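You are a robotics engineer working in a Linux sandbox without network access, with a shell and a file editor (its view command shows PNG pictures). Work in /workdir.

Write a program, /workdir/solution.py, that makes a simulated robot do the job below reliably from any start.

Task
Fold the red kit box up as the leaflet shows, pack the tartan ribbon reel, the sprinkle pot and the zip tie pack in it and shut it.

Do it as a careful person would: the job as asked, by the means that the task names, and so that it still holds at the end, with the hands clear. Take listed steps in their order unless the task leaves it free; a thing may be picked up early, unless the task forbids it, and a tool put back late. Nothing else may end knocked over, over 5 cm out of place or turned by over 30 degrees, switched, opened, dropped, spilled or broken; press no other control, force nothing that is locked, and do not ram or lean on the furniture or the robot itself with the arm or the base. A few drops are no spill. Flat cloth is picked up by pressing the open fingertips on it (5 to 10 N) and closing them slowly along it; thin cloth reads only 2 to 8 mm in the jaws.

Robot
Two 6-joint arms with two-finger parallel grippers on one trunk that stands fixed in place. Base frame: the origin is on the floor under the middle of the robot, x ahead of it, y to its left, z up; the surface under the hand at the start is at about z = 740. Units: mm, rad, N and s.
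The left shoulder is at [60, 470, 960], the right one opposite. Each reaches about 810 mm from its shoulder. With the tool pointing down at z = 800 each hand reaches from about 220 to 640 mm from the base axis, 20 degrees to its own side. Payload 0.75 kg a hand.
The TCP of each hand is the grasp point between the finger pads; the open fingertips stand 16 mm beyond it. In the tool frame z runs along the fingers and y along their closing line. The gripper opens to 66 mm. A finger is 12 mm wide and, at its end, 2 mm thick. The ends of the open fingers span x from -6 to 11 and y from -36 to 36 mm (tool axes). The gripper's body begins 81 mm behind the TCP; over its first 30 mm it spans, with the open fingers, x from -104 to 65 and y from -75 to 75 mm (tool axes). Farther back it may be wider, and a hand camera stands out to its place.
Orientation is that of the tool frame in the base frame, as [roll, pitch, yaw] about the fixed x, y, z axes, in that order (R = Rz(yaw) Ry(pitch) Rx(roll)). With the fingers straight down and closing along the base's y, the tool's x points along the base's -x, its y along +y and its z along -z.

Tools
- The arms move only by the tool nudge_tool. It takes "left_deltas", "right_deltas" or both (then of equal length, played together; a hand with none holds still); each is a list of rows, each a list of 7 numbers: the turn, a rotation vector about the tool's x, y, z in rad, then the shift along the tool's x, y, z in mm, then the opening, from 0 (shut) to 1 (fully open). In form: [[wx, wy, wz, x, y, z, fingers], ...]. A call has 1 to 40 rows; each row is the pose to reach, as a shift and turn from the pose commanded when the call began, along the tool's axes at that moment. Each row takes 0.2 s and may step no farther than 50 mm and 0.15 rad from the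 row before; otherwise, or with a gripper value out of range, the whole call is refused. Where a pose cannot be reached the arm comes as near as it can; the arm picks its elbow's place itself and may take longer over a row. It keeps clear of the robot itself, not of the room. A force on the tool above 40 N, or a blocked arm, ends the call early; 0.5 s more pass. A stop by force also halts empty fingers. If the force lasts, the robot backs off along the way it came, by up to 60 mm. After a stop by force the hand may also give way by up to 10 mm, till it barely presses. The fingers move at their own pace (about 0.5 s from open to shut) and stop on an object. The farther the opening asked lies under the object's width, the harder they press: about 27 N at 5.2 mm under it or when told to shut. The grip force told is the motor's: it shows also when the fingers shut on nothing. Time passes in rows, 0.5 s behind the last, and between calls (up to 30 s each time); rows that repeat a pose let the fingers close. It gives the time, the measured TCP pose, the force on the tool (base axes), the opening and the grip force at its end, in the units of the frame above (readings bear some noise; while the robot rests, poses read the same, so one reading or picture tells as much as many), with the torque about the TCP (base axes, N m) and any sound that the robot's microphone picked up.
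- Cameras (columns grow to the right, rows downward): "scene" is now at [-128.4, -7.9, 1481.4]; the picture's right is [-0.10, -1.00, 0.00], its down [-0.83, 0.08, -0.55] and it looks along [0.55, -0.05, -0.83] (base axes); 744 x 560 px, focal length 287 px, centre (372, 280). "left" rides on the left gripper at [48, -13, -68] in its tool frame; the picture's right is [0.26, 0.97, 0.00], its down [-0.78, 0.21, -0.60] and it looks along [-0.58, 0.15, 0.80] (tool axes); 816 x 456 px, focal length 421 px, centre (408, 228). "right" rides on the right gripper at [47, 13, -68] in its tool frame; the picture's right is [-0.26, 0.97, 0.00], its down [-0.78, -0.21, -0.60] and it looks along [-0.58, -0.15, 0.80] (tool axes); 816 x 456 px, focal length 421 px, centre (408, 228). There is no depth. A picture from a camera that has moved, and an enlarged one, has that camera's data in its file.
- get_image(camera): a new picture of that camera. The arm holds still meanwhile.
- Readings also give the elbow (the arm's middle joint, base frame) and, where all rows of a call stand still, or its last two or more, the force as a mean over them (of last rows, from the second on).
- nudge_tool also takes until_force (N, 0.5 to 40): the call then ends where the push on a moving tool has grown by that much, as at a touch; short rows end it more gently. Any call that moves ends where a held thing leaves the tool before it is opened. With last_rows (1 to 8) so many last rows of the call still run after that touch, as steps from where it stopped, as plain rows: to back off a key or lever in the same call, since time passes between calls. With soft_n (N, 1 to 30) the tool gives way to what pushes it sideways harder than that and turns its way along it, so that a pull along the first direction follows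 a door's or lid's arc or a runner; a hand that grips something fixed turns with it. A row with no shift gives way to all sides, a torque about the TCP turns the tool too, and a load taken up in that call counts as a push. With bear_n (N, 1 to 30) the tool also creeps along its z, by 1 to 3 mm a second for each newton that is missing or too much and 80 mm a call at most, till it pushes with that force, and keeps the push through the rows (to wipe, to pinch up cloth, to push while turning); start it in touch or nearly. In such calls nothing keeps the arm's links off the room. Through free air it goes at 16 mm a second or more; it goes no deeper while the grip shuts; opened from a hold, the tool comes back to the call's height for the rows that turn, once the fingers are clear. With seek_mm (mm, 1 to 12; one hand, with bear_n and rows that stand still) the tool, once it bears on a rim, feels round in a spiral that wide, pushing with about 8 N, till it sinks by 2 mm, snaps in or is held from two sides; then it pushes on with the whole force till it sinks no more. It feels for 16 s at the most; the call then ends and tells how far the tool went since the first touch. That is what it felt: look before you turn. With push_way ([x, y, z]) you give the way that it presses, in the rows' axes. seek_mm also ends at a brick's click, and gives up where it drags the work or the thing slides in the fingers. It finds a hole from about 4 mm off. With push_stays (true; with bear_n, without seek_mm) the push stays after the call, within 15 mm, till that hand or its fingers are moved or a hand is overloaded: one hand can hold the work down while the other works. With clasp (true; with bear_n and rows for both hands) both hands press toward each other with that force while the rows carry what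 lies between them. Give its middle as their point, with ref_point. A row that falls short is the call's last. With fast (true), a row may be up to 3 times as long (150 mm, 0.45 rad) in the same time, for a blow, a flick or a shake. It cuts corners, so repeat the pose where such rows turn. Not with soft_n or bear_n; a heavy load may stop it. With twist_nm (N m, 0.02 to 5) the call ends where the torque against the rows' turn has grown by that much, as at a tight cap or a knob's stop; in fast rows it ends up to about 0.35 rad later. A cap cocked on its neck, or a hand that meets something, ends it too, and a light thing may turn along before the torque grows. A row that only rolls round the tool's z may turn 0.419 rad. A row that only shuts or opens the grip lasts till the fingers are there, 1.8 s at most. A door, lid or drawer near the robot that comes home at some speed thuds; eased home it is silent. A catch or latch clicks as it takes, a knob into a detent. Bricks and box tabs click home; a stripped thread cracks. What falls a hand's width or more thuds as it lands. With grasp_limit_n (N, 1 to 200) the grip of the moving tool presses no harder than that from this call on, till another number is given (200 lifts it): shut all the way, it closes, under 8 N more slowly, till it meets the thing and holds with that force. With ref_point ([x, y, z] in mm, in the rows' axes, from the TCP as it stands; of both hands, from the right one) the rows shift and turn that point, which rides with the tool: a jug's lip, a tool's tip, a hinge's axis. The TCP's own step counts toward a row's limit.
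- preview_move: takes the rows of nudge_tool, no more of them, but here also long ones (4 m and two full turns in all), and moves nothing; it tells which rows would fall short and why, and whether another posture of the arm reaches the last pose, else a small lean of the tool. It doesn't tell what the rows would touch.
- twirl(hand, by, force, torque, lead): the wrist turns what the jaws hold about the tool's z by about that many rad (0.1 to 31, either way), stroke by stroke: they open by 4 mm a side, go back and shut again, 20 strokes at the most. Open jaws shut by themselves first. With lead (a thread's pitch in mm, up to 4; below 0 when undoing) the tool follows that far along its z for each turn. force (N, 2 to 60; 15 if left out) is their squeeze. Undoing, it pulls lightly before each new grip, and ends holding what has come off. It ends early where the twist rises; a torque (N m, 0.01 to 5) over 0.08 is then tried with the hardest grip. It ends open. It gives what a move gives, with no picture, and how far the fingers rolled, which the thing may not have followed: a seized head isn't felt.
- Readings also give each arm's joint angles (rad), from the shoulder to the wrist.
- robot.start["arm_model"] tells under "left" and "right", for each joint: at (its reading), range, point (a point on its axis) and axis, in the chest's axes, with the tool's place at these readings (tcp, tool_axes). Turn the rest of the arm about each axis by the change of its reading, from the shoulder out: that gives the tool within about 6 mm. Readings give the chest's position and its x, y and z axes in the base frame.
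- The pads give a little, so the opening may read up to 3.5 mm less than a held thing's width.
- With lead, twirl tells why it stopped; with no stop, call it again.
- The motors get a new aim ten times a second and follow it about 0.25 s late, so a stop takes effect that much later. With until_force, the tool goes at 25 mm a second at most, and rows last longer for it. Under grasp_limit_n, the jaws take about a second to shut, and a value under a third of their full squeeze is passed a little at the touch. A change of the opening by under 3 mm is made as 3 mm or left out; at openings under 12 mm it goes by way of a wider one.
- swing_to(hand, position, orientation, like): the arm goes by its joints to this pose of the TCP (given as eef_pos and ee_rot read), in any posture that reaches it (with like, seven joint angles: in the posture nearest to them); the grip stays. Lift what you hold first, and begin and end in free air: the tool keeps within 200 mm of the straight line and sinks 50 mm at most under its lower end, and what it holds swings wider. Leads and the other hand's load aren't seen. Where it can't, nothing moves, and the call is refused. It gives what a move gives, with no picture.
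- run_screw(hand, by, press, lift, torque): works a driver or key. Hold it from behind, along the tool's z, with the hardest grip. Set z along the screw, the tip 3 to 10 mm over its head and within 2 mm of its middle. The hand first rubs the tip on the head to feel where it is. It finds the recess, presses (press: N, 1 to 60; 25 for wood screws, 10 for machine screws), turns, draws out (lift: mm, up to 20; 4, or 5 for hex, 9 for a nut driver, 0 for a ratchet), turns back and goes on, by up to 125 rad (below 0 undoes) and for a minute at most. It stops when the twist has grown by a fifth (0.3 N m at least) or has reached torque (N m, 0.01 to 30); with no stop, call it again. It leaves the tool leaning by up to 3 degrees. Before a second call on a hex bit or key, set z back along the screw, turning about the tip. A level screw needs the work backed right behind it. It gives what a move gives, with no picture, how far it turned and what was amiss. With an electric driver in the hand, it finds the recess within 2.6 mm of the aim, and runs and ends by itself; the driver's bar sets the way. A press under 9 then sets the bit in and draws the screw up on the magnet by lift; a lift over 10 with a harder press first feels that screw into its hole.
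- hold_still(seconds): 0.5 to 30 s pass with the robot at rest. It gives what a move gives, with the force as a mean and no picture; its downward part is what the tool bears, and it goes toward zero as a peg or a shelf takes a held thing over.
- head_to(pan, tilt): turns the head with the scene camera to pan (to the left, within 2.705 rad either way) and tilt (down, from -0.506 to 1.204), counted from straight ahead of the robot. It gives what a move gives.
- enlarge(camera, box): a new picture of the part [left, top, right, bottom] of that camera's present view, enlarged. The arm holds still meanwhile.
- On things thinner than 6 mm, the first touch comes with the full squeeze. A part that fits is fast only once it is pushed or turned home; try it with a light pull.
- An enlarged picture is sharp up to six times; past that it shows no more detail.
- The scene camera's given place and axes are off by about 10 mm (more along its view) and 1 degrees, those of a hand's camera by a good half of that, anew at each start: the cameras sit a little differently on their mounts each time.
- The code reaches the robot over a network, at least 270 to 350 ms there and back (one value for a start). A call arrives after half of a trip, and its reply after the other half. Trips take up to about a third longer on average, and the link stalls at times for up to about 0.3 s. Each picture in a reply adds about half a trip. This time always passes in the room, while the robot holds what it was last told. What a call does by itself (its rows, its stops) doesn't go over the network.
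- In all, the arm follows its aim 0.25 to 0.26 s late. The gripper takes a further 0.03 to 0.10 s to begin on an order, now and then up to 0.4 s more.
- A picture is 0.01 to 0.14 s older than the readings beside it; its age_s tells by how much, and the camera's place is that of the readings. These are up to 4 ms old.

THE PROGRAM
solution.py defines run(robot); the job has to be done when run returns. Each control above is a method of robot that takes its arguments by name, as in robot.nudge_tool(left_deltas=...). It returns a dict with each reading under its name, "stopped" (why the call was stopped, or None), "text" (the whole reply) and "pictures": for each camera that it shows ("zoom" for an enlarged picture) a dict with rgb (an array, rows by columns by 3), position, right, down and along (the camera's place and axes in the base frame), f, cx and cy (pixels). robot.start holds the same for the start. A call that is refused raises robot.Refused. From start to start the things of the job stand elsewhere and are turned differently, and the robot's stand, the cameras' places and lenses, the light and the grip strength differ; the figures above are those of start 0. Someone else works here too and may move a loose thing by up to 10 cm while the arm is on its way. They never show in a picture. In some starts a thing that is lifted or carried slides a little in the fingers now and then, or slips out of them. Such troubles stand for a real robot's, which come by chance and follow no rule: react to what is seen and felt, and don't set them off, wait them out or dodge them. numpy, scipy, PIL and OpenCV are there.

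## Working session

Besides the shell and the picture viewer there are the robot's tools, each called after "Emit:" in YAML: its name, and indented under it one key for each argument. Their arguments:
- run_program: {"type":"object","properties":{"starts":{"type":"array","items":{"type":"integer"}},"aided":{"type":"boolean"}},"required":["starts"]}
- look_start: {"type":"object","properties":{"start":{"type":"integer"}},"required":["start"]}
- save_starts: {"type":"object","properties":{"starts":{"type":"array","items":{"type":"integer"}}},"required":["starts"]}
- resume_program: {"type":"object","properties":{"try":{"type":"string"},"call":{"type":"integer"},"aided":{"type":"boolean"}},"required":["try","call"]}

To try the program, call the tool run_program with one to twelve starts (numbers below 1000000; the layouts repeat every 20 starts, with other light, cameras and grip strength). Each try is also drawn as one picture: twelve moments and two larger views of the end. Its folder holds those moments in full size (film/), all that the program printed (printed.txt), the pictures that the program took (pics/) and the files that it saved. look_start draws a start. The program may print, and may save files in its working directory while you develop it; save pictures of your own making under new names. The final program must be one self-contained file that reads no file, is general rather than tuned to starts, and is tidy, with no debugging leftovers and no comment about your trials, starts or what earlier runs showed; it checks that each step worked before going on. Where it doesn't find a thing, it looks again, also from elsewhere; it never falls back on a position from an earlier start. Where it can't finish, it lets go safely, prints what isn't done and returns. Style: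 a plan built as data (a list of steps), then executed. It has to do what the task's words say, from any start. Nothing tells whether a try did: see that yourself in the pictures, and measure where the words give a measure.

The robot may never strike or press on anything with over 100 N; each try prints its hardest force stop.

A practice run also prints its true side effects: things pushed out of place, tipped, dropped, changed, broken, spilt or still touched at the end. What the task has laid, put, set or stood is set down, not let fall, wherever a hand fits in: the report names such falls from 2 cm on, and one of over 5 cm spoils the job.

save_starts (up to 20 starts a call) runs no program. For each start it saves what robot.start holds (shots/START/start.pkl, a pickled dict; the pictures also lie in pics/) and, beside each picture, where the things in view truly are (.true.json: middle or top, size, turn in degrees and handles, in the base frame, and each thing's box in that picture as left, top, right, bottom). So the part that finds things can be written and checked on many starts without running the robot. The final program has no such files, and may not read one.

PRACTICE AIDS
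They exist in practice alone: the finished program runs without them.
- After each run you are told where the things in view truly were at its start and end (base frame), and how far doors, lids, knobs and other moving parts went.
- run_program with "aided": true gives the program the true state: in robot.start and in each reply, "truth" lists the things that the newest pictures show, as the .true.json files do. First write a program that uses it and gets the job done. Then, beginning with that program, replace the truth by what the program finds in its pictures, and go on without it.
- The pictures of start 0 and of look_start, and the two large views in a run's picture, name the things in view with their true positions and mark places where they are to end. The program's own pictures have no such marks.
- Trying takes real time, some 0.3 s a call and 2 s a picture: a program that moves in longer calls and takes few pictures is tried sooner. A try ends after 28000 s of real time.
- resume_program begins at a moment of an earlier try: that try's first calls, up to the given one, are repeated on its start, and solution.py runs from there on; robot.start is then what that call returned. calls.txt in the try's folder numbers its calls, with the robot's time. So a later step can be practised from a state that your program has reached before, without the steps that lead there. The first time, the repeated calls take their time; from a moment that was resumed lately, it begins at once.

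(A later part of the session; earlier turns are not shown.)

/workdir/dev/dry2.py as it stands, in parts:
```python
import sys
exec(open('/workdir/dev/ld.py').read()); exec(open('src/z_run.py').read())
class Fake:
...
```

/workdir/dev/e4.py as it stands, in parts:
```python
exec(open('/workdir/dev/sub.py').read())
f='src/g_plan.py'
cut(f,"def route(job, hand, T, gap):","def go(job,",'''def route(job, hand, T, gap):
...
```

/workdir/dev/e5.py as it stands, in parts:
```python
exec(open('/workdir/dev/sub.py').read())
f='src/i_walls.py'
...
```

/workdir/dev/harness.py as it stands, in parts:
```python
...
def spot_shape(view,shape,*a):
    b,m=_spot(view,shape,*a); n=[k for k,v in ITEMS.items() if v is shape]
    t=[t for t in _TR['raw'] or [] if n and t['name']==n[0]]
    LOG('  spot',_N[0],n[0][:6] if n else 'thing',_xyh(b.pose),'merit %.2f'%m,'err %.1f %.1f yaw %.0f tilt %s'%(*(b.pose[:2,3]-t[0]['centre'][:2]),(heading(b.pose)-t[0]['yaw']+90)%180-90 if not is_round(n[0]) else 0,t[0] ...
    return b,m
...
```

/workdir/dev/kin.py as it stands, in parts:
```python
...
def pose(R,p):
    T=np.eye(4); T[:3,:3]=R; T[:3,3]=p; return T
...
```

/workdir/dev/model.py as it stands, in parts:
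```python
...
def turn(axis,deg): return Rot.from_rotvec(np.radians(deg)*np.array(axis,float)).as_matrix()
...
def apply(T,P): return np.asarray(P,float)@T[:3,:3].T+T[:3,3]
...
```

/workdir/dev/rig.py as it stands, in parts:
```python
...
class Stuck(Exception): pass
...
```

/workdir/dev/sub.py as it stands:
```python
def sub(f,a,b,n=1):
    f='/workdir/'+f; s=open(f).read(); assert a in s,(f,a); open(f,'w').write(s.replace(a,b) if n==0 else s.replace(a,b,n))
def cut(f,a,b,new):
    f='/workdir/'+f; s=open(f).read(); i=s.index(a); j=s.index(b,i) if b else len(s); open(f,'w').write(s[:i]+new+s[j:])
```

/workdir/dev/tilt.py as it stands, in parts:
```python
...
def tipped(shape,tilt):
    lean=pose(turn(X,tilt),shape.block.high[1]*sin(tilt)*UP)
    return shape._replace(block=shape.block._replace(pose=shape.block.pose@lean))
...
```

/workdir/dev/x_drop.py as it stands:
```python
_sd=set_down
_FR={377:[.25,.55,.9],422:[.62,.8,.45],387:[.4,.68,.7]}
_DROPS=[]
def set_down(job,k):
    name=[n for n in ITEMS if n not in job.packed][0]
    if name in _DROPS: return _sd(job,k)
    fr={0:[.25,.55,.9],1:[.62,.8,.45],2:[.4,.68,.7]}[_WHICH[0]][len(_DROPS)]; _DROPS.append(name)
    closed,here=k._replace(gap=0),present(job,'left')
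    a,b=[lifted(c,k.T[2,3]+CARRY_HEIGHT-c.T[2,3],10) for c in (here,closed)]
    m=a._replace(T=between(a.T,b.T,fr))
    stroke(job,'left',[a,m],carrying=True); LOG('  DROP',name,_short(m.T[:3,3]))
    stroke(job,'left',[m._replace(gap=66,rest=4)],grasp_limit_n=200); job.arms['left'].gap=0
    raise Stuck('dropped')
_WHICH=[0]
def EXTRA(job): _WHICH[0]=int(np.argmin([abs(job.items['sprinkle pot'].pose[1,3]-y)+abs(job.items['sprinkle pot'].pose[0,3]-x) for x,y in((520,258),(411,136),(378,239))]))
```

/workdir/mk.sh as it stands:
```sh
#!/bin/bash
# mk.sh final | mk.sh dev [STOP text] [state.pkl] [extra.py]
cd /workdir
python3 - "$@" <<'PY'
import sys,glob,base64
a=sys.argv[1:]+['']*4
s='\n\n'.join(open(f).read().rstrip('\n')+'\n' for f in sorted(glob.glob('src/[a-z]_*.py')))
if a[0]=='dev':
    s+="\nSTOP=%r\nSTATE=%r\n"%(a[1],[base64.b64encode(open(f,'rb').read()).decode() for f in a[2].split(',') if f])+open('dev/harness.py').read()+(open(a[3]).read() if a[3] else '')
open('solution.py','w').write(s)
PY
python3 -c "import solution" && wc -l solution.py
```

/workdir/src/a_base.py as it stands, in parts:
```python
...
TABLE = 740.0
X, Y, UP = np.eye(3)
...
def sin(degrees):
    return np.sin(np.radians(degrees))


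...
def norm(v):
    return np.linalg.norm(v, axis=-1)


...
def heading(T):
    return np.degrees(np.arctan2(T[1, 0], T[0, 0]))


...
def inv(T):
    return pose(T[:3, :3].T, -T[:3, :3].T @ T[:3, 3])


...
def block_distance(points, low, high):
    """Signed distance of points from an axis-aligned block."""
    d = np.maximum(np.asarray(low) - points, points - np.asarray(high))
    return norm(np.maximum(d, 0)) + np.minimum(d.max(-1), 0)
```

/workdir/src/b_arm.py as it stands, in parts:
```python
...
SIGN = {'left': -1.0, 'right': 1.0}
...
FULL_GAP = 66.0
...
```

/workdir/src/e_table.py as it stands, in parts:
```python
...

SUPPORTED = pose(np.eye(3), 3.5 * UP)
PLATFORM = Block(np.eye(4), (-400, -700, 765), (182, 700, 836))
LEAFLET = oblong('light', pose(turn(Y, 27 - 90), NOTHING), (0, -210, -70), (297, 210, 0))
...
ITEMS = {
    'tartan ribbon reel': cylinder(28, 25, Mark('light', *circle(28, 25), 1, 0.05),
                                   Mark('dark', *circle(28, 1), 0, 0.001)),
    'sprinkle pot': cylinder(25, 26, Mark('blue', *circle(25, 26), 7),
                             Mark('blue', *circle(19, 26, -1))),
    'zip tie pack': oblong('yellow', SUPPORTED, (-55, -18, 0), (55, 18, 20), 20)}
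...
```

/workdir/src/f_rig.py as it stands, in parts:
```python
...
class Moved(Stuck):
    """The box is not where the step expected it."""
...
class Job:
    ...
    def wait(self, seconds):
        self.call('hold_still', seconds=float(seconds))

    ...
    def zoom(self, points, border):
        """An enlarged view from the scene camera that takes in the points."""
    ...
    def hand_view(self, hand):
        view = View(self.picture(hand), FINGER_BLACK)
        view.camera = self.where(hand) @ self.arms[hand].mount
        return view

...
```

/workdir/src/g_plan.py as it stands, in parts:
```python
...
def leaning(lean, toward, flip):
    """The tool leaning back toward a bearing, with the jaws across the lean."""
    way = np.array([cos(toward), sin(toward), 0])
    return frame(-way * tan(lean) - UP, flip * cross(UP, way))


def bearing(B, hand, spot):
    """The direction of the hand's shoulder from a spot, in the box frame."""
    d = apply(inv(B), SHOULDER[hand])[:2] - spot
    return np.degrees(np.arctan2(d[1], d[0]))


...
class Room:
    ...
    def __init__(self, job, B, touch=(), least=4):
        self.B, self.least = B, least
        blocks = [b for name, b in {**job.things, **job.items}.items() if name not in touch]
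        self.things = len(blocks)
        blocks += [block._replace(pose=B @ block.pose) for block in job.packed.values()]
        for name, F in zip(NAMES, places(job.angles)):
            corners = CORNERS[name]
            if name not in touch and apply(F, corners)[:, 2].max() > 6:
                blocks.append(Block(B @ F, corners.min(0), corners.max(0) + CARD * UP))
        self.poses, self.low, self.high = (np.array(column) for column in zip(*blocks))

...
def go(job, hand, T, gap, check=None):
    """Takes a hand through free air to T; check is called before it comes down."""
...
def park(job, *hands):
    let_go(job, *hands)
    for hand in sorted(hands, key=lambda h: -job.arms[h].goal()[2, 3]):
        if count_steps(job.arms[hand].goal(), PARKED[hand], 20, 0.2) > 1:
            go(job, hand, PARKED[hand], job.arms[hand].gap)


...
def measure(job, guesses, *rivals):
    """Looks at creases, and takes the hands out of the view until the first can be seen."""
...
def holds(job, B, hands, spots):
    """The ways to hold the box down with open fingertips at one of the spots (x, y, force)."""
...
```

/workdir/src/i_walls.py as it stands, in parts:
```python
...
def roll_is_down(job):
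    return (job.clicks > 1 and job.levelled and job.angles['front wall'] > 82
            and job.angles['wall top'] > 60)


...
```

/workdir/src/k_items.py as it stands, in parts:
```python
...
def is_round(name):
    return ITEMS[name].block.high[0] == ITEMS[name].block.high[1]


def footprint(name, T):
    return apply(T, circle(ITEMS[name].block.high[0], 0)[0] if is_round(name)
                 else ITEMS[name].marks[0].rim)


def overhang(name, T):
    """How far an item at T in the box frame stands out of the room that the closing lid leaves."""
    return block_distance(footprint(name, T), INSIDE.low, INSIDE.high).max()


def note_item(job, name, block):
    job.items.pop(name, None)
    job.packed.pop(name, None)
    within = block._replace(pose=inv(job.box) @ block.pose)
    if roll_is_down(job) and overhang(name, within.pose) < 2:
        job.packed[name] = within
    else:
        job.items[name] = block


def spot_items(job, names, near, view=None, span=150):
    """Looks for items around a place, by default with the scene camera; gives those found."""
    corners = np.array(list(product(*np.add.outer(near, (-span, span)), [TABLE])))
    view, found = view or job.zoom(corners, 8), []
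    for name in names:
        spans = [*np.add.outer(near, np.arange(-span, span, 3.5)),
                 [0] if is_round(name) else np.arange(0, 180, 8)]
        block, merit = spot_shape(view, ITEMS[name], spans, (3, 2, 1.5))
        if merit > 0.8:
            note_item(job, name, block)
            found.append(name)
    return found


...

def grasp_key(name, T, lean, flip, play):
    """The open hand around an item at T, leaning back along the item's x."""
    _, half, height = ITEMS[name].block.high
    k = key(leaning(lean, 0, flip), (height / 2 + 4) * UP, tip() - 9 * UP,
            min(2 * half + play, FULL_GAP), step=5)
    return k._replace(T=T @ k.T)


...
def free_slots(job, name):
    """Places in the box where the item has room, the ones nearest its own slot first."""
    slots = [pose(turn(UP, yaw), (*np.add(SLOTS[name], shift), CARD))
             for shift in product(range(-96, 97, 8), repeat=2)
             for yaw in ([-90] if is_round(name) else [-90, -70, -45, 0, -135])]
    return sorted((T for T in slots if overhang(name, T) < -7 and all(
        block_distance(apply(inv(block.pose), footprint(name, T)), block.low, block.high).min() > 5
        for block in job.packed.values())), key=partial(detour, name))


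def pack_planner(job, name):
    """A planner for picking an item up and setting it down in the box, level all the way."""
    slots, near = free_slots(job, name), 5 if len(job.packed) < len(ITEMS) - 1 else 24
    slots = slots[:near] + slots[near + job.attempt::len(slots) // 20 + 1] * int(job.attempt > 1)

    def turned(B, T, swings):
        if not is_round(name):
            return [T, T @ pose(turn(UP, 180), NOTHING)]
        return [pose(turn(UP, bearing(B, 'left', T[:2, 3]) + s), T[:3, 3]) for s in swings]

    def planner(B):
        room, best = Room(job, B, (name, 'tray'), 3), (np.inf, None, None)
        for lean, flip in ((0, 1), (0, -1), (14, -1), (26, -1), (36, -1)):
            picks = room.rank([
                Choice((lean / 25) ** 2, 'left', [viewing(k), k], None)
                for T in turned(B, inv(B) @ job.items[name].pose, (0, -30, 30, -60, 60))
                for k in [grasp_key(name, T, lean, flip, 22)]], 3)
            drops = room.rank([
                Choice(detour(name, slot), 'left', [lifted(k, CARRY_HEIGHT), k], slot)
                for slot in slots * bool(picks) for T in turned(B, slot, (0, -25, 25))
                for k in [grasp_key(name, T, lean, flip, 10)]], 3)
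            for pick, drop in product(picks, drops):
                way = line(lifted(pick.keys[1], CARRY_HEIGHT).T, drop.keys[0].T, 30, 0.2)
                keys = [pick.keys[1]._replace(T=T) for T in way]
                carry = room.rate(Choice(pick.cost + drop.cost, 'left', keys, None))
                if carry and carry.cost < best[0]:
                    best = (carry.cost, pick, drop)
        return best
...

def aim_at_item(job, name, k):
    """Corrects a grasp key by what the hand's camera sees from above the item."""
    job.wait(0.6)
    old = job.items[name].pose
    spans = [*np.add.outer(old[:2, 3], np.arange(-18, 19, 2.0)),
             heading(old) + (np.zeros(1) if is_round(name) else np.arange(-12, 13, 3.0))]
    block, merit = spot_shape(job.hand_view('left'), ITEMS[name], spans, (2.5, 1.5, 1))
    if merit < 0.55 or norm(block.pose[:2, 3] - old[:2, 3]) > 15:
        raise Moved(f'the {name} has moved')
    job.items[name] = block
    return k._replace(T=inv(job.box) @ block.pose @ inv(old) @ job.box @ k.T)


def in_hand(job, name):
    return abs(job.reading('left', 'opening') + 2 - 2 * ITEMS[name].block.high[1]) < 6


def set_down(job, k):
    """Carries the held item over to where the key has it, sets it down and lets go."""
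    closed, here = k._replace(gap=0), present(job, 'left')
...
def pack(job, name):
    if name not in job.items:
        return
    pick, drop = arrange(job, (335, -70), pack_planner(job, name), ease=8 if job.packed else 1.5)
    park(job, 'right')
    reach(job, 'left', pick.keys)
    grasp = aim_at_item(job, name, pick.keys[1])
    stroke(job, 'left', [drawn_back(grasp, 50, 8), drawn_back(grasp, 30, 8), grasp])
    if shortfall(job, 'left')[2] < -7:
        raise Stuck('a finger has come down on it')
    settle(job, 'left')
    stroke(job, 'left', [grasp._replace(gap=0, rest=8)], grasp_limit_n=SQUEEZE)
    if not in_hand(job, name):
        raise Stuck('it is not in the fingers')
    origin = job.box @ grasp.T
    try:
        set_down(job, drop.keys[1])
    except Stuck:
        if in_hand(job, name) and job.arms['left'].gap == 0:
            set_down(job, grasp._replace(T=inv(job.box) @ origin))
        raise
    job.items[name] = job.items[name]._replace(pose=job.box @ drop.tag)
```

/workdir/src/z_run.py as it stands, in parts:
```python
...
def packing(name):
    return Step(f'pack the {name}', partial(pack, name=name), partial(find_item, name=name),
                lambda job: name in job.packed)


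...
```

```bash
cd /workdir && cat dev/harness.py | head -120; free -m
```

```text
# ---- dev harness
import pickle as _pk, base64 as _b64, time as _time, traceback as _tb
np.set_printoptions(suppress=True,linewidth=200,precision=1)
_L=open('log.txt','w'); _D=open('detail.txt','w'); _SH=[]; _N=[0]; _TR={'A':dict(FLAT),'B':None,'raw':None}
def LOG(*a): print(*a,file=_L,flush=True); print(*a,file=_D,flush=True)
def _tname(n): return n[12:].replace('lid flap','flap').replace('lid wing','wing')
def _ab(n): return ''.join(w[0] for w in n.split())
def _short(t): return '(%.0f,%.0f)'%tuple(t[:2,3]) if isinstance(t,np.ndarray) and t.ndim==2 else '('+','.join(_short(v) for v in t)+')' if isinstance(t,(tuple,list,np.ndarray)) else str(t) if isinstance(t,str) or t is None else '%g'%round(float(t),1)
def _xyh(B): return '%.0f %.0f %.1f'%(B[0,3],B[1,3],heading(B)%360)
def _truth(truth,B):
    A=_TR['A']; T={_tname(t['name']):t for t in truth if t['name'].startswith('red kit box')}
    for n,t in T.items():
        if 'now' in t: A[n]=t['now']
    ns=[n for n in T if n in FLAT and 'wing' not in n and 'ear' not in n]
    P=np.array([apply(place(n,A),PANELS[n].hinge) for n in ns]+[[0,0,1.5]]*('' in T)); Q=np.array([T[n]['pivot'] for n in ns]+([T['']['centre']] if '' in T else []))
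    if len(P)>1 and B is not None: _TR['B']=on_table(*least_squares(lambda x:(apply(on_table(*x),P)-Q)[:,:2].ravel(),[*B[:2,3],heading(B)]).x)
    _TR['raw']=truth
_call=Job.call
def _c(self,name,**kw):
    try: r=_call(self,name,**kw)
    except Stuck as e: _N[0]+=1; LOG('   #',_N[0],e,self.reply.get('stopped') or '',[(h[0],apply(inv(self.box)@self.where(h),tip()).round().tolist()) for h in self.arms if self.box is not None]); raise
    _N[0]+=1
    if r.get('truth'): _truth(r['truth'],self.box)
    if 'pictures' in r and r['pictures']:
        p=list(r['pictures'].values())[0]
        _SH.append(dict(n=_N[0],cam=kw.get('camera'),zoom=name=='enlarge',png=cv2.imencode('.png',p['rgb'])[1].tobytes(),pic={k:v for k,v in p.items() if k!='rgb'},truth=r.get('truth'),box=self.box,angles=dict(self.angles),mount=self.scene_mount,
            reply={k:v for k,v in self.reply.items() if k not in('pictures','text','truth')},arms={h:dict(a.__dict__) for h,a in self.arms.items()}))
    elif 't' in r:
        extra=[l for l in r['text'].split('\n') if not l.startswith(('t:','left_','right_','chest','head','stops so')) and 'joints allow' not in l]
        if extra: LOG('   #',_N[0],extra)
        if self.box is not None:
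            Bi=inv(self.box); I=lambda v:' '.join('%.0f'%x for x in v); o='%d %s t%.0f'%(_N[0],name[:4],r['t'])
            for h,a in self.arms.items():
                if h+'_deltas' in kw or a.push.any() or kw.get('hand')==h:
                    o+=' | %s%s at %s short %s push %s F %s gap %.0f grip %.1f'%(h[0],len(kw.get(h+'_deltas',[])),I(apply(Bi@self.where(h),tip())),I(shortfall(self,h)),I(Bi[:3,:3]@a.push),I(Bi[:3,:3]@r[h+'_wrist_force']),r[h+'_opening'],r[h+'_grasp_force'])
            _print(o,file=_D,flush=True)
    return r
Job.call=_c
_look=Job.look
def _lk(self,guesses={},*a,**k):
    t=_time.process_time()
    try: seen=_look(self,guesses,*a,**k)
    except Stuck as e: LOG('  look',_N[0],'FAILED',e); _SH[-1]['guesses']=guesses; raise
    _SH[-1]['guesses']=guesses; B=_TR['B']; A=_TR['A']
    s=' '.join('%s%s%.0f'%(_ab(n),'=' if n in seen else '?',self.angles[n])+('/%.0f'%A[n] if B is not None else '') for n in HINGES if n in guesses or B is not None and abs(A[n]-self.angles[n])>5)
    LOG('  look',_N[0],_xyh(self.box),'' if B is None else 'err %.1f %.1f %.1f'%(*(self.box-B)[:2,3],(heading(self.box)-heading(B)+180)%360-180),s)
    return seen
Job.look=_lk
_arr=arrange
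def arrange(job,*a,**k):
    t=_time.process_time(); r=_arr(job,*a,**k)
    LOG('  plan',_N[0],*['%s %.1f %s'%(c.hand[0],c.cost,_short(c.tag)) for c in r],'cpu %.1f'%(_time.process_time()-t)); return r
_slide=slide
def slide(job,goal,ch): LOG('  slide',_N[0],_xyh(job.box),'->',_xyh(goal),[c.hand[0]+_short(c.tag) for c in ch]); return _slide(job,goal,ch)
def _plain(v):
    if isinstance(v,Block): return ('Block',*v)
    if isinstance(v,dict): return {k:_plain(x) for k,x in v.items()}
    return v
def _fancy(v):
    if isinstance(v,tuple) and len(v)==4 and isinstance(v[0],str): return Block(*v[1:])
    if isinstance(v,dict): return {k:_fancy(x) for k,x in v.items()}
    return v
def _mark(job,text):
    st={k:_plain(v) for k,v in job.__dict__.items() if k not in('robot','reply','scene','arms')}
    st.update(arms={h:dict(a.__dict__) for h,a in job.arms.items()},scene={k:v for k,v in job.scene.__dict__.items() if k in('f','centre','camera','size')},N=_N[0],text=text,TA=dict(_TR['A']),order=_ORDER[0],reply={k:v for k,v in job.reply.items() if k not in('pictures','truth')})
    _pk.dump(st,open('state_%d.pkl'%_N[0],'wb'))
_ORDER=[None]
def _restore(robot):
    sts=[_pk.loads(_b64.b64decode(s)) for s in STATE]
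    r=robot.hold_still(seconds=0.5)
    st=sts[0] if len(sts)==1 else min(sts,key=lambda s:abs(s['reply']['t']-r['t'])/10+norm(np.subtract(s['reply']['left_eef_pos'],r['left_eef_pos']))+norm(np.subtract(s['reply']['right_eef_pos'],r['right_eef_pos'])))
    st['N']+=r is not robot.start; job=Job.__new__(Job); _N[0]=st.pop('N'); text=st.pop('text'); _TR['A']=st.pop('TA'); _ORDER[0]=st.pop('order'); arms=st.pop('arms'); sc=st.pop('scene')
    job.__dict__.update({k:_fancy(v) for k,v in st.items()}); job.robot=robot; job.arms={}; m=re.search(r'stops so far: (\d+)',job.reply['text']+r['text']); job.stops=int(m[1]) if m else 0
    if 't' in robot.start: job.reply=robot.start
    for h,d in arms.items(): job.arms[h]=Arm.__new__(Arm); job.arms[h].__dict__.update({'adrift':False,**d})
    job.scene=View.__new__(View); job.scene.__dict__.update(sc); return job,text
_att=attempt
class _Enough(Exception): pass
def attempt(job,step):
    if STOP and STOP in step.text: _mark(job,step.text); LOG('STOP',_N[0]); raise _Enough()
    LOG(step.text.upper(),'try',job.attempt,'call',_N[0],'t %.0f'%job.reply['t']); _mark(job,step.text)
    return _att(job,step)
_print=print
def print(*a,**k):
    if 'file' not in k: LOG('  !!',_N[0],*a)
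    _print(*a,**k)
def run(robot):
    job=None
    try:
        if STATE: job,text=_restore(robot)
        else: job,text=Job(robot),None
        undone=execute(job,PREPARATION)
        if not undone:
            if _ORDER[0] is None: _ORDER[0]=job.box
            B,job.box=job.box,_ORDER[0]; steps=make_plan(job); job.box=B; names=[s.text for s in steps]
            if 'EXTRA' in globals(): EXTRA(job)
            text={'roll the inner wall down':'tuck the inner wall in','click the tabs home':'tuck the inner wall in'}.get(text,text)
            undone=execute(job,steps[names.index(text) if text in names else 0:])
        if undone: print('NOT DONE',undone[0].text); back_off(job)
    except _Enough: pass
    except Exception: print(_tb.format_exc()[-900:])
    finally:
        LOG('END',_N[0],'t %.0f cpu %.0f'%(job.reply['t'],_time.process_time())); _pk.dump(_SH,open('shots.pkl','wb'))
_spot=spot_shape
def spot_shape(view,shape,*a):
    b,m=_spot(view,shape,*a); n=[k for k,v in ITEMS.items() if v is shape]
    t=[t for t in _TR['raw'] or [] if n and t['name']==n[0]]
    LOG('  spot',_N[0],n[0][:6] if n else 'thing',_xyh(b.pose),'merit %.2f'%m,'err %.1f %.1f yaw %.0f tilt %s'%(*(b.pose[:2,3]-t[0]['centre'][:2]),(heading(b.pose)-t[0]['yaw']+90)%180-90 if not is_round(n[0]) else 0,t[0].get('tilt')) if t else '')
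    return b,m
_fa=fit_arms
_LASTFIT=[0]
def fit_arms(*a): _LASTFIT[0]=_fa(*a); return _LASTFIT[0]
_cal=calibrate
def _calib(job):
    _cal(job); LOG('  calib %.2f'%_LASTFIT[0],*[(h[0],np.degrees(a.offsets).round(1).tolist(),a.tool[:3,3].round(1).tolist()) for h,a in job.arms.items()],list(job.things))
PREPARATION[0]=PREPARATION[0]._replace(act=_calib)
               total        used        free      shared  buff/cache   available
Mem:            3984         355        3491          13         368        3628
Swap:              0           0           0
```

```bash
cd /workdir && python3 - <<'E'
exec(open('dev/sub.py').read())
sub('src/e_table.py','''SUPPORTED = pose(np.eye(3), 3.5 * UP)
''','''def tipped(shape, tilt):
    """A shape with the marks that it shows when it leans on something."""
    lean = pose(turn(X, tilt), shape.block.high[1] * sin(tilt) * UP)
    return shape._replace(marks=[m._replace(rim=apply(lean, m.rim), out=m.out @ lean[:3, :3].T)
                                 for m in shape.marks])


SUPPORTED = pose(np.eye(3), 3.5 * UP)
''')
cut('src/k_items.py','def spot_items(','def grasp_key(','''def spot_items(job, names, near, view=None, tilt=0):
    """Looks for items around a place, by default with the scene camera; gives those found."""
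    corners = np.array(list(product(*np.add.outer(near, (-150, 150)), [TABLE])))
    view, found = view or job.zoom(corners, 8), []
    for name in names:
        yaws = np.arange(0, 360 if tilt else 1 if is_round(name) else 180,
                         30 if is_round(name) else 8)
        spans = [*np.add.outer(near, np.arange(-150, 150, 3.5)), yaws]
        block, merit = spot_shape(view, tipped(ITEMS[name], tilt), spans, (3, 2, 1.5))
        if merit > (0.85 if tilt else 0.8):
            note_item(job, name, block)
            found.append(name)
    return found


def find_item(job, name):
    """Finds an item where it last was, or else anywhere on the table, also from a hand.

    One that has slipped from the fingers may lean on the rim of the tray.
    """
    park(job, *SIGN)
    measure(job, {})
    places = [job.items[name].pose[:2, 3]] if name in job.items else []
    places += [job.box[:2, 3], *product((330, 580), (330, 80, -170, -420))]
    looks = [*product(places, [0]), *product(places[:2], [16])]
    if any(spot_items(job, [name], near, tilt=tilt) for near, tilt in looks):
        return
    for x, y in places:
        hand = 'left' if y > -100 else 'right'
        R = leaning(25, bearing(np.eye(4), hand, (x, y)), 1)
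        try:
            go(job, hand, pose(R, (x, y, TABLE) - 170 * R[:, 2]), FULL_GAP)
        except Stuck:
            continue
        found = spot_items(job, [name], (x, y), job.hand_view(hand))
        park(job, hand)
        if found:
            return
    raise Stuck(f'the {name} is not to be seen')


''')
cut('src/k_items.py','def aim_at_item(','def in_hand(','''def aim_at_item(job, name, k):
    """Corrects a grasp key by what the hand's camera sees from above the item.

    If the scene camera keeps finding an item that is hidden from the hand, its word holds.
    """
    job.wait(0.6)
    old = job.items[name].pose
    spans = [*np.add.outer(old[:2, 3], np.arange(-18, 19, 2.0)),
             heading(old) + (np.zeros(1) if is_round(name) else np.arange(-12, 13, 3.0))]
    block, merit = spot_shape(job.hand_view('left'), ITEMS[name], spans, (2.5, 1.5, 1))
    if merit < 0.55 or norm(block.pose[:2, 3] - old[:2, 3]) > 15:
        if job.attempt < 2:
            raise Moved(f'the {name} has moved')
        return k
    job.items[name] = block
    return k._replace(T=inv(job.box) @ block.pose @ inv(old) @ job.box @ k.T)


''')
sub('dev/harness.py',"n=[k for k,v in ITEMS.items() if v is shape]","n=[k for k,v in ITEMS.items() if v.block is shape.block]")
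E
./mk.sh dev "" runs/120_start140/state_305.pkl,runs/120_start141/state_348.pkl,runs/120_start147/state_315.pkl dev/x_drop.py
```

```text
2528 solution.py
```

Emit:
resume_program:
  try: "120_start140"
  call: 305
  aided: true

```text
start 140: the program ran to its end; ended at 1328 s after 202 calls; force stops 0; side effects: trim ties was dropped, not set down; zip tie pack was let fall 6 cm into its place; picture: runs/123_start140/film.png
truly, at the start (base frame, mm): red kit box middle [321.0, -69.0, 741.0], turned 160.0 degrees; tartan ribbon reel middle [605.0, 260.0, 756.0], turned 91.0 degrees; red kit box inside top [321.0, -71.0, 743.0], turned 160.0 degrees; sprinkle pot middle [520.0, 258.0, 757.0], turned 91.0 degrees; zip tie pack middle [435.0, 256.0, 754.0], turned 91.0 degrees; towel middle [430.0, 433.0, 761.0], its own corners [[564.0, 447.0, 742.0], [491.0, 495.0, 741.0], [295.0, 369.0, 763.0], [421.0, 448.0, 783.0]], 21% lying open; trims tray middle [515.0, 258.0, 746.0], turned 91.0 degrees; red kit box right side middle [206.0, -28.0, 741.0], turned to 0.0 degrees (shut 90.0, open 0.0); red kit box inner wall middle [383.0, 105.0, 741.0], turned to 0.0 degrees (shut 90.0, open 0.0); red kit box back wall middle [279.0, -189.0, 741.0], turned to -0.0 degrees (shut 90.0, open 0.0); red kit box front wall middle [364.0, 51.0, 741.0], turned to -0.0 degrees (shut 90.0, open 0.0); red kit box wall top middle [374.0, 78.0, 741.0], turned to -0.0 degrees (shut 90.0, open 0.0); red kit box left side middle [436.0, -110.0, 741.0], turned to 0.0 degrees (shut 90.0, open 0.0); red kit box right front ear middle [249.0, 92.0, 741.0], turned to -0.0 degrees (shut 90.0, open 0.0); red kit box left back ear middle [394.0, -229.0, 741.0],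 turned to 0.0 degrees (shut 90.0, open 0.0); red kit box left front ear middle [479.0, 10.0, 741.0], turned to -0.0 degrees (shut 90.0, open 0.0)
truly, at the end (base frame, mm): red kit box middle [353.0, -82.0, 741.0], turned 176.0 degrees; tartan ribbon reel middle [393.0, -134.0, 755.0], turned 11.0 degrees; red kit box inside top [353.0, -84.0, 743.0], turned 176.0 degrees; sprinkle pot middle [387.0, -54.0, 756.0], turned 94.0 degrees; zip tie pack middle [326.0, -30.0, 780.0], turned 78.0 degrees; red kit box lid flap middle [329.0, -397.0, 884.0], turned to 50.6 degrees (shut 90.0, open 0.0); towel middle [430.0, 433.0, 761.0], its own corners [[564.0, 447.0, 742.0], [491.0, 495.0, 741.0], [295.0, 369.0, 763.0], [421.0, 448.0, 783.0]], 21% lying open; red t-shirt middle [474.0, -703.0, 772.0], its own corners (two of the hem, then the upper outer ends) [[470.0, -624.0, 741.0], [478.0, -696.0, 741.0], [376.0, -752.0, 741.0], [551.0, -648.0, 741.0]], the middle of its top edge [451.0, -787.0, 745.0], 21% lying open; red kit box lid middle [336.0, -311.0, 814.0], turned to 3.3 degrees (shut 90.0, open 0.0); red kit box left lid wing middle [427.0, -311.0, 833.0], turned to 93.3 degrees (shut 90.0, open 0.0); red kit box right lid wing middle [246.0, -297.0, 833.0], turned to 92.7 degrees (shut 90.0, open 0.0); trims tray middle [515.0, 258.0, 746.0], turned 91.0 degrees; red kit box back wall middle [344.0, -206.0, 753.0], turned to 27.2 degrees (shut 90.0, open 0.0)
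truly, parts that move: red kit box right side turns from 90 (shut) to 0 (open) degrees: 0 at the start, 0 to 90 on the way, 89.2 at the end; red kit box inner wall turns from 90 (shut) to 0 (open) degrees: 0 at the start, 0 to 89.9 on the way, 89.9 at the end; red kit box back wall turns from 90 (shut) to 0 (open) degrees: -0 at the start, -0 to 28.3 on the way, 27.2 at the end; red kit box front wall turns from 90 (shut) to 0 (open) degrees: -0 at the start, -0 to 89.5 on the way, 89.4 at the end; red kit box wall top turns from 90 (shut) to 0 (open) degrees: -0 at the start, -0 to 89.3 on the way, 89.3 at the end; red kit box left side turns from 90 (shut) to 0 (open) degrees: 0 at the start, 0 to 91.5 on the way, 91.5 at the end; red kit box right front ear turns from 90 (shut) to 0 (open) degrees: -0 at the start, -0 to 89.6 on the way, 89.6 at the end; red kit box left back ear turns from 90 (shut) to 0 (open) degrees: 0 at the start, 0 to 92.4 on the way, 92.2 at the end
Trying to pack the tartan ribbon reel: dropped.
After trying to pack the tartan ribbon reel: the tartan ribbon reel is not to be seen.
Trying to pack the sprinkle pot: dropped.
Trying to pack the zip tie pack: dropped.
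Trying to pack the zip tie pack: the hands find no postures for it.
Trying to pack the zip tie pack: it is not in the fingers.
Trying to pack the zip tie pack: the hands find no postures for it.
After trying to pack the zip tie pack: the zip tie pack is not to be seen.
NOT DONE pack the zip tie pack
```

```bash
cd /workdir && cut -c1-150 runs/123_start140/log.txt | grep -v "merit 0\.[0-6]" | head -70; ls runs/123_start140/film | tail -3
```

```text
PACK THE TARTAN RIBBON REEL try 0 call 306 t 904
  slide 306 371 -69 181.6 -> 335 -70 181.6 ['r(0,30)']
  look 311 370 -69 181.6 err -6.3 -0.1 -0.0 wt=84/89 iw?96/90
  look 315 341 -73 183.2 err -6.2 -0.1 -0.0 wt=84/89 iw?96/90 l=9/4
  look 317 335 -70 183.5 err -6.2 -0.1 0.1 wt=84/89 iw?96/90 l=9/4
  plan 318 l 2.2 None l 0.7 (-32,42) cpu 1.7
  spot 322 tartan 599 261 0.0 merit 0.81 err -5.6 1.0 yaw 0 tilt 0
  DROP tartan ribbon reel (-218.8,-225.8,98.1)
  !! 326 Trying to pack the tartan ribbon reel: dropped.
  look 331 335 -71 183.6 err -5.7 -0.2 0.0 wt=84/89 iw?96/90 l=9/4
  spot 342 tartan 526 160 36.7 merit 0.87 err -20.4 0.0 yaw 0 tilt 16
PACK THE TARTAN RIBBON REEL try 1 call 342 t 968
  plan 342 l 2.1 None l 0.7 (-32,42) cpu 0.1
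  look 347 335 -71 183.6 err -5.7 -0.2 0.0 wt=84/89 iw?96/90 l=9/4
  spot 358 tartan 527 161 26.7 merit 0.81 err -18.7 0.9 yaw 0 tilt 16
  !! 359 After trying to pack the tartan ribbon reel: the tartan ribbon reel is not to be seen.
PACK THE TARTAN RIBBON REEL try 2 call 359 t 988
  plan 359 l 2.1 None l 0.7 (-32,42) cpu 0.3
  look 366 335 -71 183.7 err -6.0 -0.1 0.2 wt?84/89 iw?96/90 l=9/4
  look 370 335 -71 183.5 err -5.8 -0.0 0.0 wt=84/89 iw?96/90 l=9/4
  spot 371 tartan 380 -120 0.0 merit 0.93 err -6.0 -1.5 yaw 0 tilt 0
PACK THE SPRINKLE POT try 0 call 371 t 1034
  plan 371 l 0.3 None l 0.8 (-28,-31) cpu 0.2
  spot 374 sprink 512 258 0.0 merit 1.00 err -8.4 0.2 yaw 0 tilt 0
  DROP sprinkle pot (-104.1,-159.7,98.9)
  !! 378 Trying to pack the sprinkle pot: dropped.
  look 383 335 -71 183.5 err -5.8 -0.1 0.0 wt=84/89 iw?96/90 l=9/4
  spot 385 sprink 406 83 0.0 merit 1.00 err -10.3 -1.5 yaw 0 tilt 0
PACK THE SPRINKLE POT try 1 call 385 t 1065
  plan 385 l 0.3 None l 0.8 (-28,-31) cpu 0.1
  spot 388 sprink 410 87 0.0 merit 0.99 err -5.9 3.2 yaw 0 tilt 0
  look 392 335 -71 183.6 err -5.9 0.1 0.1 wt=84/89 iw?96/90 l=9/4
  look 396 335 -71 183.6 err -5.8 -0.0 0.0 wt=84/89 iw?96/90 l=9/4
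  spot 397 sprink 362 -40 0.0 merit 1.00 err -7.4 -0.3 yaw 0 tilt 0
PACK THE ZIP TIE PACK try 0 call 397 t 1098
  plan 397 l 0.3 None l 3.2 (41,8) cpu 0.2
  spot 400 zip ti 428 256 90.9 merit 0.72 err -6.8 0.1 yaw -0 tilt 0
  DROP zip tie pack (25.6,-24.4,95.9)
  !! 405 Trying to pack the zip tie pack: dropped.
  look 410 335 -71 183.6 err -5.8 -0.1 0.0 wt=84/89 iw?96/90 l=9/4
  spot 412 zip ti 308 -45 94.2 merit 1.00 err -6.3 0.4 yaw 0 tilt 0
PACK THE ZIP TIE PACK try 1 call 412 t 1135
  slide 412 335 -71 183.6 -> 350 -46 183.6 ['r(55,65)']
  look 414 335 -71 183.5 err -5.9 -0.3 0.0 wt=84/89 iw?96/90 l=9/4
  look 418 351 -51 183.3 err -5.9 -0.0 0.0 wt=84/89 iw?96/90 l=9/3
  look 420 353 -48 183.0 err -6.0 -0.1 0.0 wt=84/89 iw?96/90 l=9/3
  slide 421 353 -48 183.0 -> 350 -46 183.0 ['r(0,30)']
  look 423 353 -48 183.0 err -6.1 0.1 0.1 wt=84/89 iw?96/90 l=9/3
  look 427 353 -46 183.1 err -6.2 0.2 0.1 wt=84/89 iw?96/90 l=9/3
  !! 428 Trying to pack the zip tie pack: the hands find no postures for it.
  look 433 353 -46 183.1 err -6.2 0.1 0.1 wt=84/89 iw?96/90 l=9/3
  spot 434 zip ti 326 -16 94.2 merit 1.00 err -6.3 -0.1 yaw 0 tilt 0
PACK THE ZIP TIE PACK try 2 call 434 t 1176
  slide 434 353 -46 183.1 -> 320 -82 183.1 ['r(55,65)']
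  look 436 353 -46 183.0 err -6.1 -0.2 0.0 wt=84/89 iw?96/90 l=9/3
  look 440 332 -69 184.2 err -5.7 -1.2 -0.0 wt=84/89 iw?96/90 l=9/3
  slide 441 332 -69 184.2 -> 335 -142 180.0 ['l(55,-30)', 'r(55,65)']
  look 445 332 -68 184.3 err -6.1 0.0 0.1 wt?84/89 iw?96/90 l=9/3
  look 449 339 -136 181.9 err -6.1 -0.1 0.1 wt?84/89 iw?96/90 l=9/3
  look 451 338 -141 181.2 err -6.5 0.1 0.1 wt?84/89 iw?96/90 l=9/3
  plan 452 l 2.0 None l 5.5 (41,0) cpu 3.0
  !! 458 Trying to pack the zip tie pack: it is not in the fingers.
  look 463 338 -142 181.2 err -6.1 -0.9 0.3 wt?84/89 iw?96/90 l=9/3 rbe=89/83
  spot 464 zip ti 315 -109 91.6 merit 1.00 err -7.1 -1.3 yaw 1 tilt 0
PACK THE ZIP TIE PACK try 3 call 464 t 1252
  !! 464 Trying to pack the zip tie pack: the hands find no postures for it.
  look 467 338 -142 181.2 err -6.1 -0.9 0.3 wt?84/89 iw?96/90 l=9/3 rbe=89/83
  spot 468 zip ti 315 -108 89.8 merit 1.00 err -6.6 0.3 yaw -1 tilt 0
PACK THE ZIP TIE PACK try 4 call 468 t 1257
  slide 468 338 -142 181.2 -> 350 -82 181.2 ['l(55,-65)']
09_1272s.png
10_1272s.png
11_1328s.png
```

```bash
cd /workdir && cut -c1-150 runs/123_start140/log.txt | grep -v "merit 0\.[0-6]" | sed -n '70,100p'; grep -E "^45[3-9] |^4[78][0-9] " runs/123_start140/detail.txt | cut -c1-170
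```

```text
  slide 468 338 -142 181.2 -> 350 -82 181.2 ['l(55,-65)']
  look 470 338 -142 181.2 err -5.9 -0.6 0.2 wt?84/89 iw?96/90 l=9/3 rbe=89/83
  look 477 341 -95 177.0 err -6.3 -0.2 0.1 wt?84/89 iw?96/90 l=9/3 rbe?89/83
  look 479 345 -83 175.5 err -6.3 -0.4 0.2 wt?84/89 iw?96/90 l=9/3 rbe?89/83
  look 481 346 -83 175.4 err -6.2 -0.2 0.1 wt?84/89 iw?96/90 l=9/3 rbe?89/83
  plan 482 l 3.9 None l 2.9 (41,8) cpu 1.3
  look 489 347 -82 175.8 err -6.1 -0.3 -0.0 wt=84/89 iw?96/90 l=9/3 rbe?89/83
  look 493 347 -82 175.8 err -6.0 -0.5 -0.0 wt=84/89 iw?96/90 l=9/3 rbe?89/83
  spot 494 zip ti 338 -29 58.7 merit 0.79 err 11.6 0.5 yaw -19 tilt 30
  spot 495 zip ti 338 -30 59.6 merit 0.78 err 11.6 0.1 yaw -18 tilt 30
  spot 497 zip ti 338 -30 58.7 merit 0.79 err 11.5 0.4 yaw -19 tilt 30
  spot 498 zip ti 338 -30 59.6 merit 0.79 err 11.5 0.1 yaw -18 tilt 30
  spot 504 zip ti 338 -33 239.1 merit 0.82 err 12.4 -3.0 yaw -19 tilt 30
  spot 505 zip ti 339 -33 239.1 merit 0.80 err 12.7 -3.0 yaw -19 tilt 30
  !! 505 After trying to pack the zip tie pack: the zip tie pack is not to be seen.
  !! 505 NOT DONE pack the zip tie pack
END 507 t 1328 cpu 40
453 nudg t1223 | r20 at 18 417 245 short 0 2 -1 push 0 0 0 F -1 -1 -5 gap 0 grip 22.4
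454 nudg t1231 | l36 at 13 -173 58 short -1 1 -2 push 0 0 0 F -3 2 4 gap 66 grip 0.1
455 hold t1232
457 nudg t1236 | l13 at 10 -120 10 short -1 -1 -0 push 0 0 0 F 6 -10 4 gap 58 grip 0.1
458 nudg t1243 | l9 at 9 -117 10 short 0 -4 -0 push 0 0 0 F 3 -2 2 gap 0 grip 21.7
459 nudg t1245 | l9 at 10 -138 49 short -0 1 1 push 0 0 0 F -5 10 -5 gap 66 grip 0.1
471 nudg t1267 | l2 at 56 -61 23 short -1 1 -1 push 0 0 0 F -2 2 3 gap 0 grip 21.6
472 nudg t1269 | l6 at 56 -61 3 short -1 1 1 push 0 0 -11 F -6 14 17 gap 0 grip 21.9
473 nudg t1271 | l6 at 45 -120 3 short -4 -0 1 push 0 0 -11 F -4 15 2 gap 0 grip 21.8
478 nudg t1275 | l2 at 48 -82 3 short -6 -1 1 push 0 0 -11 F -5 13 3 gap 0 grip 22.5
480 nudg t1276 | l1 at 53 -70 3 short -10 -2 1 push 0 0 -11 F 12 -12 15 gap 0 grip 22.2
482 nudg t1279 | l6 at 54 -69 29 short -0 -0 -0 push 0 0 0 F 1 -2 -5 gap 0 grip 22.0
483 nudg t1282 | l9 at 31 -20 56 short 1 -0 1 push 0 0 0 F -1 4 4 gap 66 grip 0.2
484 hold t1284
486 nudg t1288 | l13 at 28 31 10 short 0 -0 -1 push 0 0 0 F 8 -13 3 gap 58 grip 0.1
487 nudg t1292 | l9 at 27 34 11 short 1 -3 -1 push 0 0 0 F 2 -2 4 gap 33 grip 7.4
488 nudg t1295 | l11 at 40 12 81 short 1 -0 0 push 0 0 0 F -9 15 -4 gap 33 grip 7.6
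```

View /workdir/runs/123_start140/film.png

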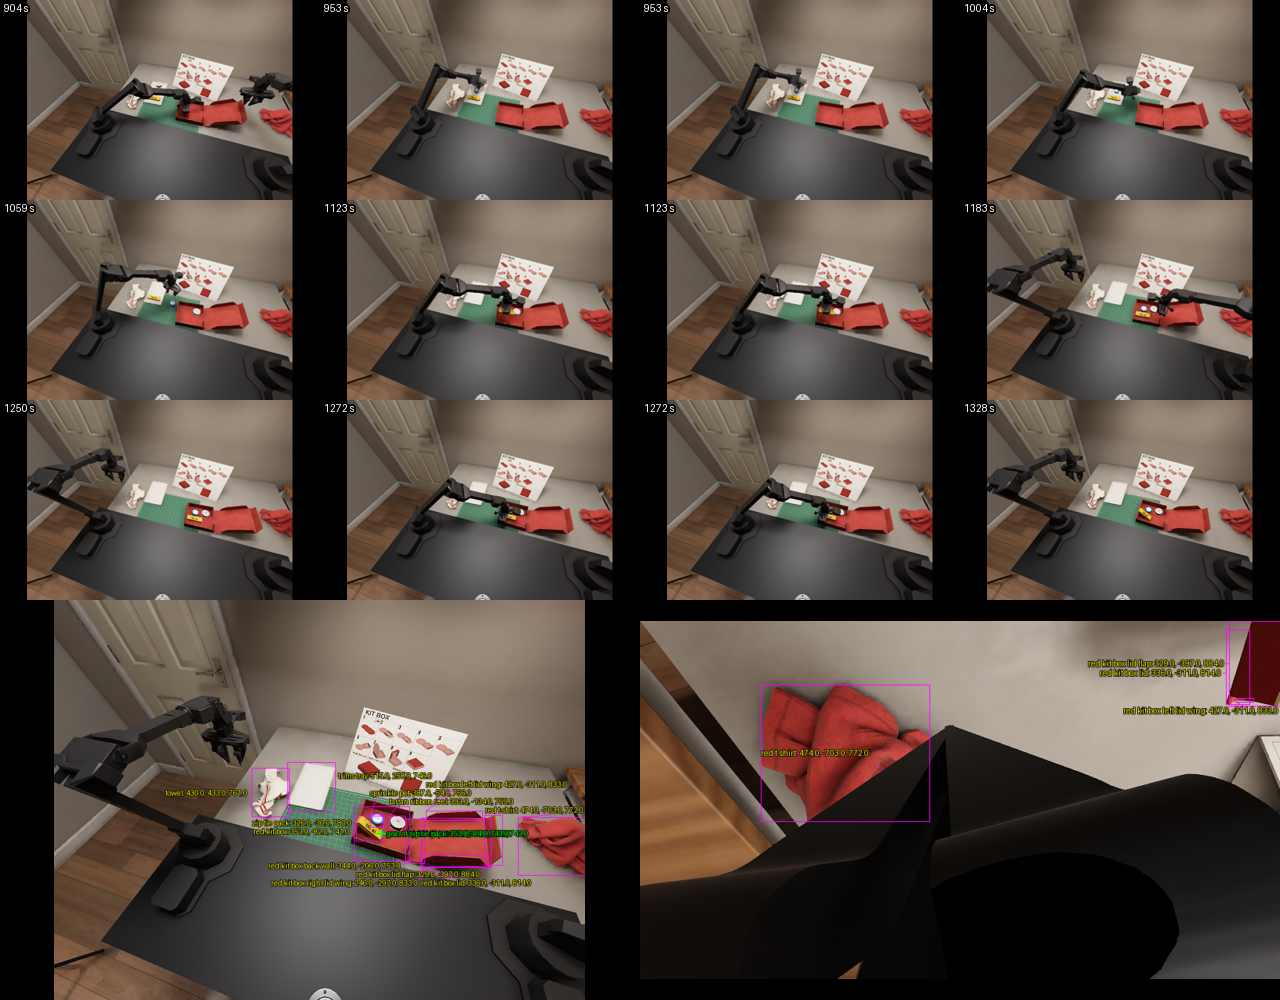

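```bash
cd /workdir && python3 - <<'E'
exec(open('dev/sub.py').read())
f='src/k_items.py'
sub(f,'''    if roll_is_down(job) and overhang(name, within.pose) < 2:
        job.packed[name] = within
    else:
        job.items[name] = block
''','''    if roll_is_down(job) and np.abs(within.pose[:2, 3]).max() < 90:
        job.packed[name] = within
    else:
        job.items[name] = block


def is_packed(job, name):
    return name in job.packed and overhang(name, job.packed[name].pose) < 2


def lying(job, name, B):
    """An item's pose in the box frame when the box stands at B."""
    return job.packed[name].pose if name in job.packed else inv(B) @ job.items[name].pose
''')
sub(f,'''    return sorted((T for T in slots if overhang(name, T) < -7 and all(
        block_distance(apply(inv(block.pose), footprint(name, T)), block.low, block.high).min() > 5
        for block in job.packed.values())), key=partial(detour, name))
''','''    return sorted((T for T in slots if overhang(name, T) < -7 and all(
        block_distance(apply(inv(block.pose), footprint(name, T)), block.low, block.high).min() > 5
        for other, block in job.packed.items() if other != name)), key=partial(detour, name))
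''')
sub(f,"5 if len(job.packed) < len(ITEMS) - 1 else 24","24 if set(ITEMS) <= {name, *job.packed} else 5")
sub(f,"for T in turned(B, inv(B) @ job.items[name].pose, (0, -30, 30, -60, 60))","for T in turned(B, lying(job, name, B), (0, -30, 30, -60, 60))")
sub(f,"    old = job.items[name].pose\n","    old = job.box @ lying(job, name, job.box)\n")
sub(f,"    job.items[name] = block\n    return k._replace","    note_item(job, name, block)\n    return k._replace")
sub(f,"    if name not in job.items:\n        return\n    pick","    if name not in (*job.items, *job.packed):\n        return\n    pick")
sub(f,"    job.items[name] = job.items[name]._replace(pose=job.box @ drop.tag)","    note_item(job, name, ITEMS[name].block._replace(pose=job.box @ drop.tag))")
sub('src/g_plan.py',"        blocks += [block._replace(pose=B @ block.pose) for block in job.packed.values()]\n","        blocks += [b._replace(pose=B @ b.pose) for name, b in job.packed.items() if name not in touch]\n")
sub('src/z_run.py',"                lambda job: name in job.packed)","                partial(is_packed, name=name))")
sub('dev/x_drop.py',"    name=[n for n in ITEMS if n not in job.packed][0]\n","    name=_NOW[0]\n")
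open('dev/x_drop.py','a').write('''
_NOW=[None]; _pk0=pack
def pack(job,name): _NOW[0]=name; return _pk0(job,name)
''')
E
grep -n "packed" src/*.py; ./mk.sh dev "" runs/120_start140/state_305.pkl,runs/120_start141/state_348.pkl,runs/120_start147/state_315.pkl dev/x_drop.py
```

```text
src/f_rig.py:62:        self.things, self.items, self.packed = {'platform': PLATFORM}, {}, {}
src/g_plan.py:57:        blocks += [b._replace(pose=B @ b.pose) for name, b in job.packed.items() if name not in touch]
src/j_lid.py:72:    An empty box is held on its base, a packed one on the top of its front wall.
src/j_lid.py:75:        helpers = (Room(job, B, FRONT).rank(on_top) if job.packed
src/k_items.py:2:# job.items has the loose items in the base frame, job.packed those in the box in its frame.
src/k_items.py:25:    job.packed.pop(name, None)
src/k_items.py:28:        job.packed[name] = within
src/k_items.py:33:def is_packed(job, name):
src/k_items.py:34:    return name in job.packed and overhang(name, job.packed[name].pose) < 2
src/k_items.py:39:    return job.packed[name].pose if name in job.packed else inv(B) @ job.items[name].pose
src/k_items.py:107:        for other, block in job.packed.items() if other != name)), key=partial(detour, name))
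src/k_items.py:112:    slots, near = free_slots(job, name), 24 if set(ITEMS) <= {name, *job.packed} else 5
src/k_items.py:176:    if name not in (*job.items, *job.packed):
src/k_items.py:178:    pick, drop = arrange(job, (335, -70), pack_planner(job, name), ease=8 if job.packed else 1.5)
src/z_run.py:21:                partial(is_packed, name=name))
2540 solution.py
```

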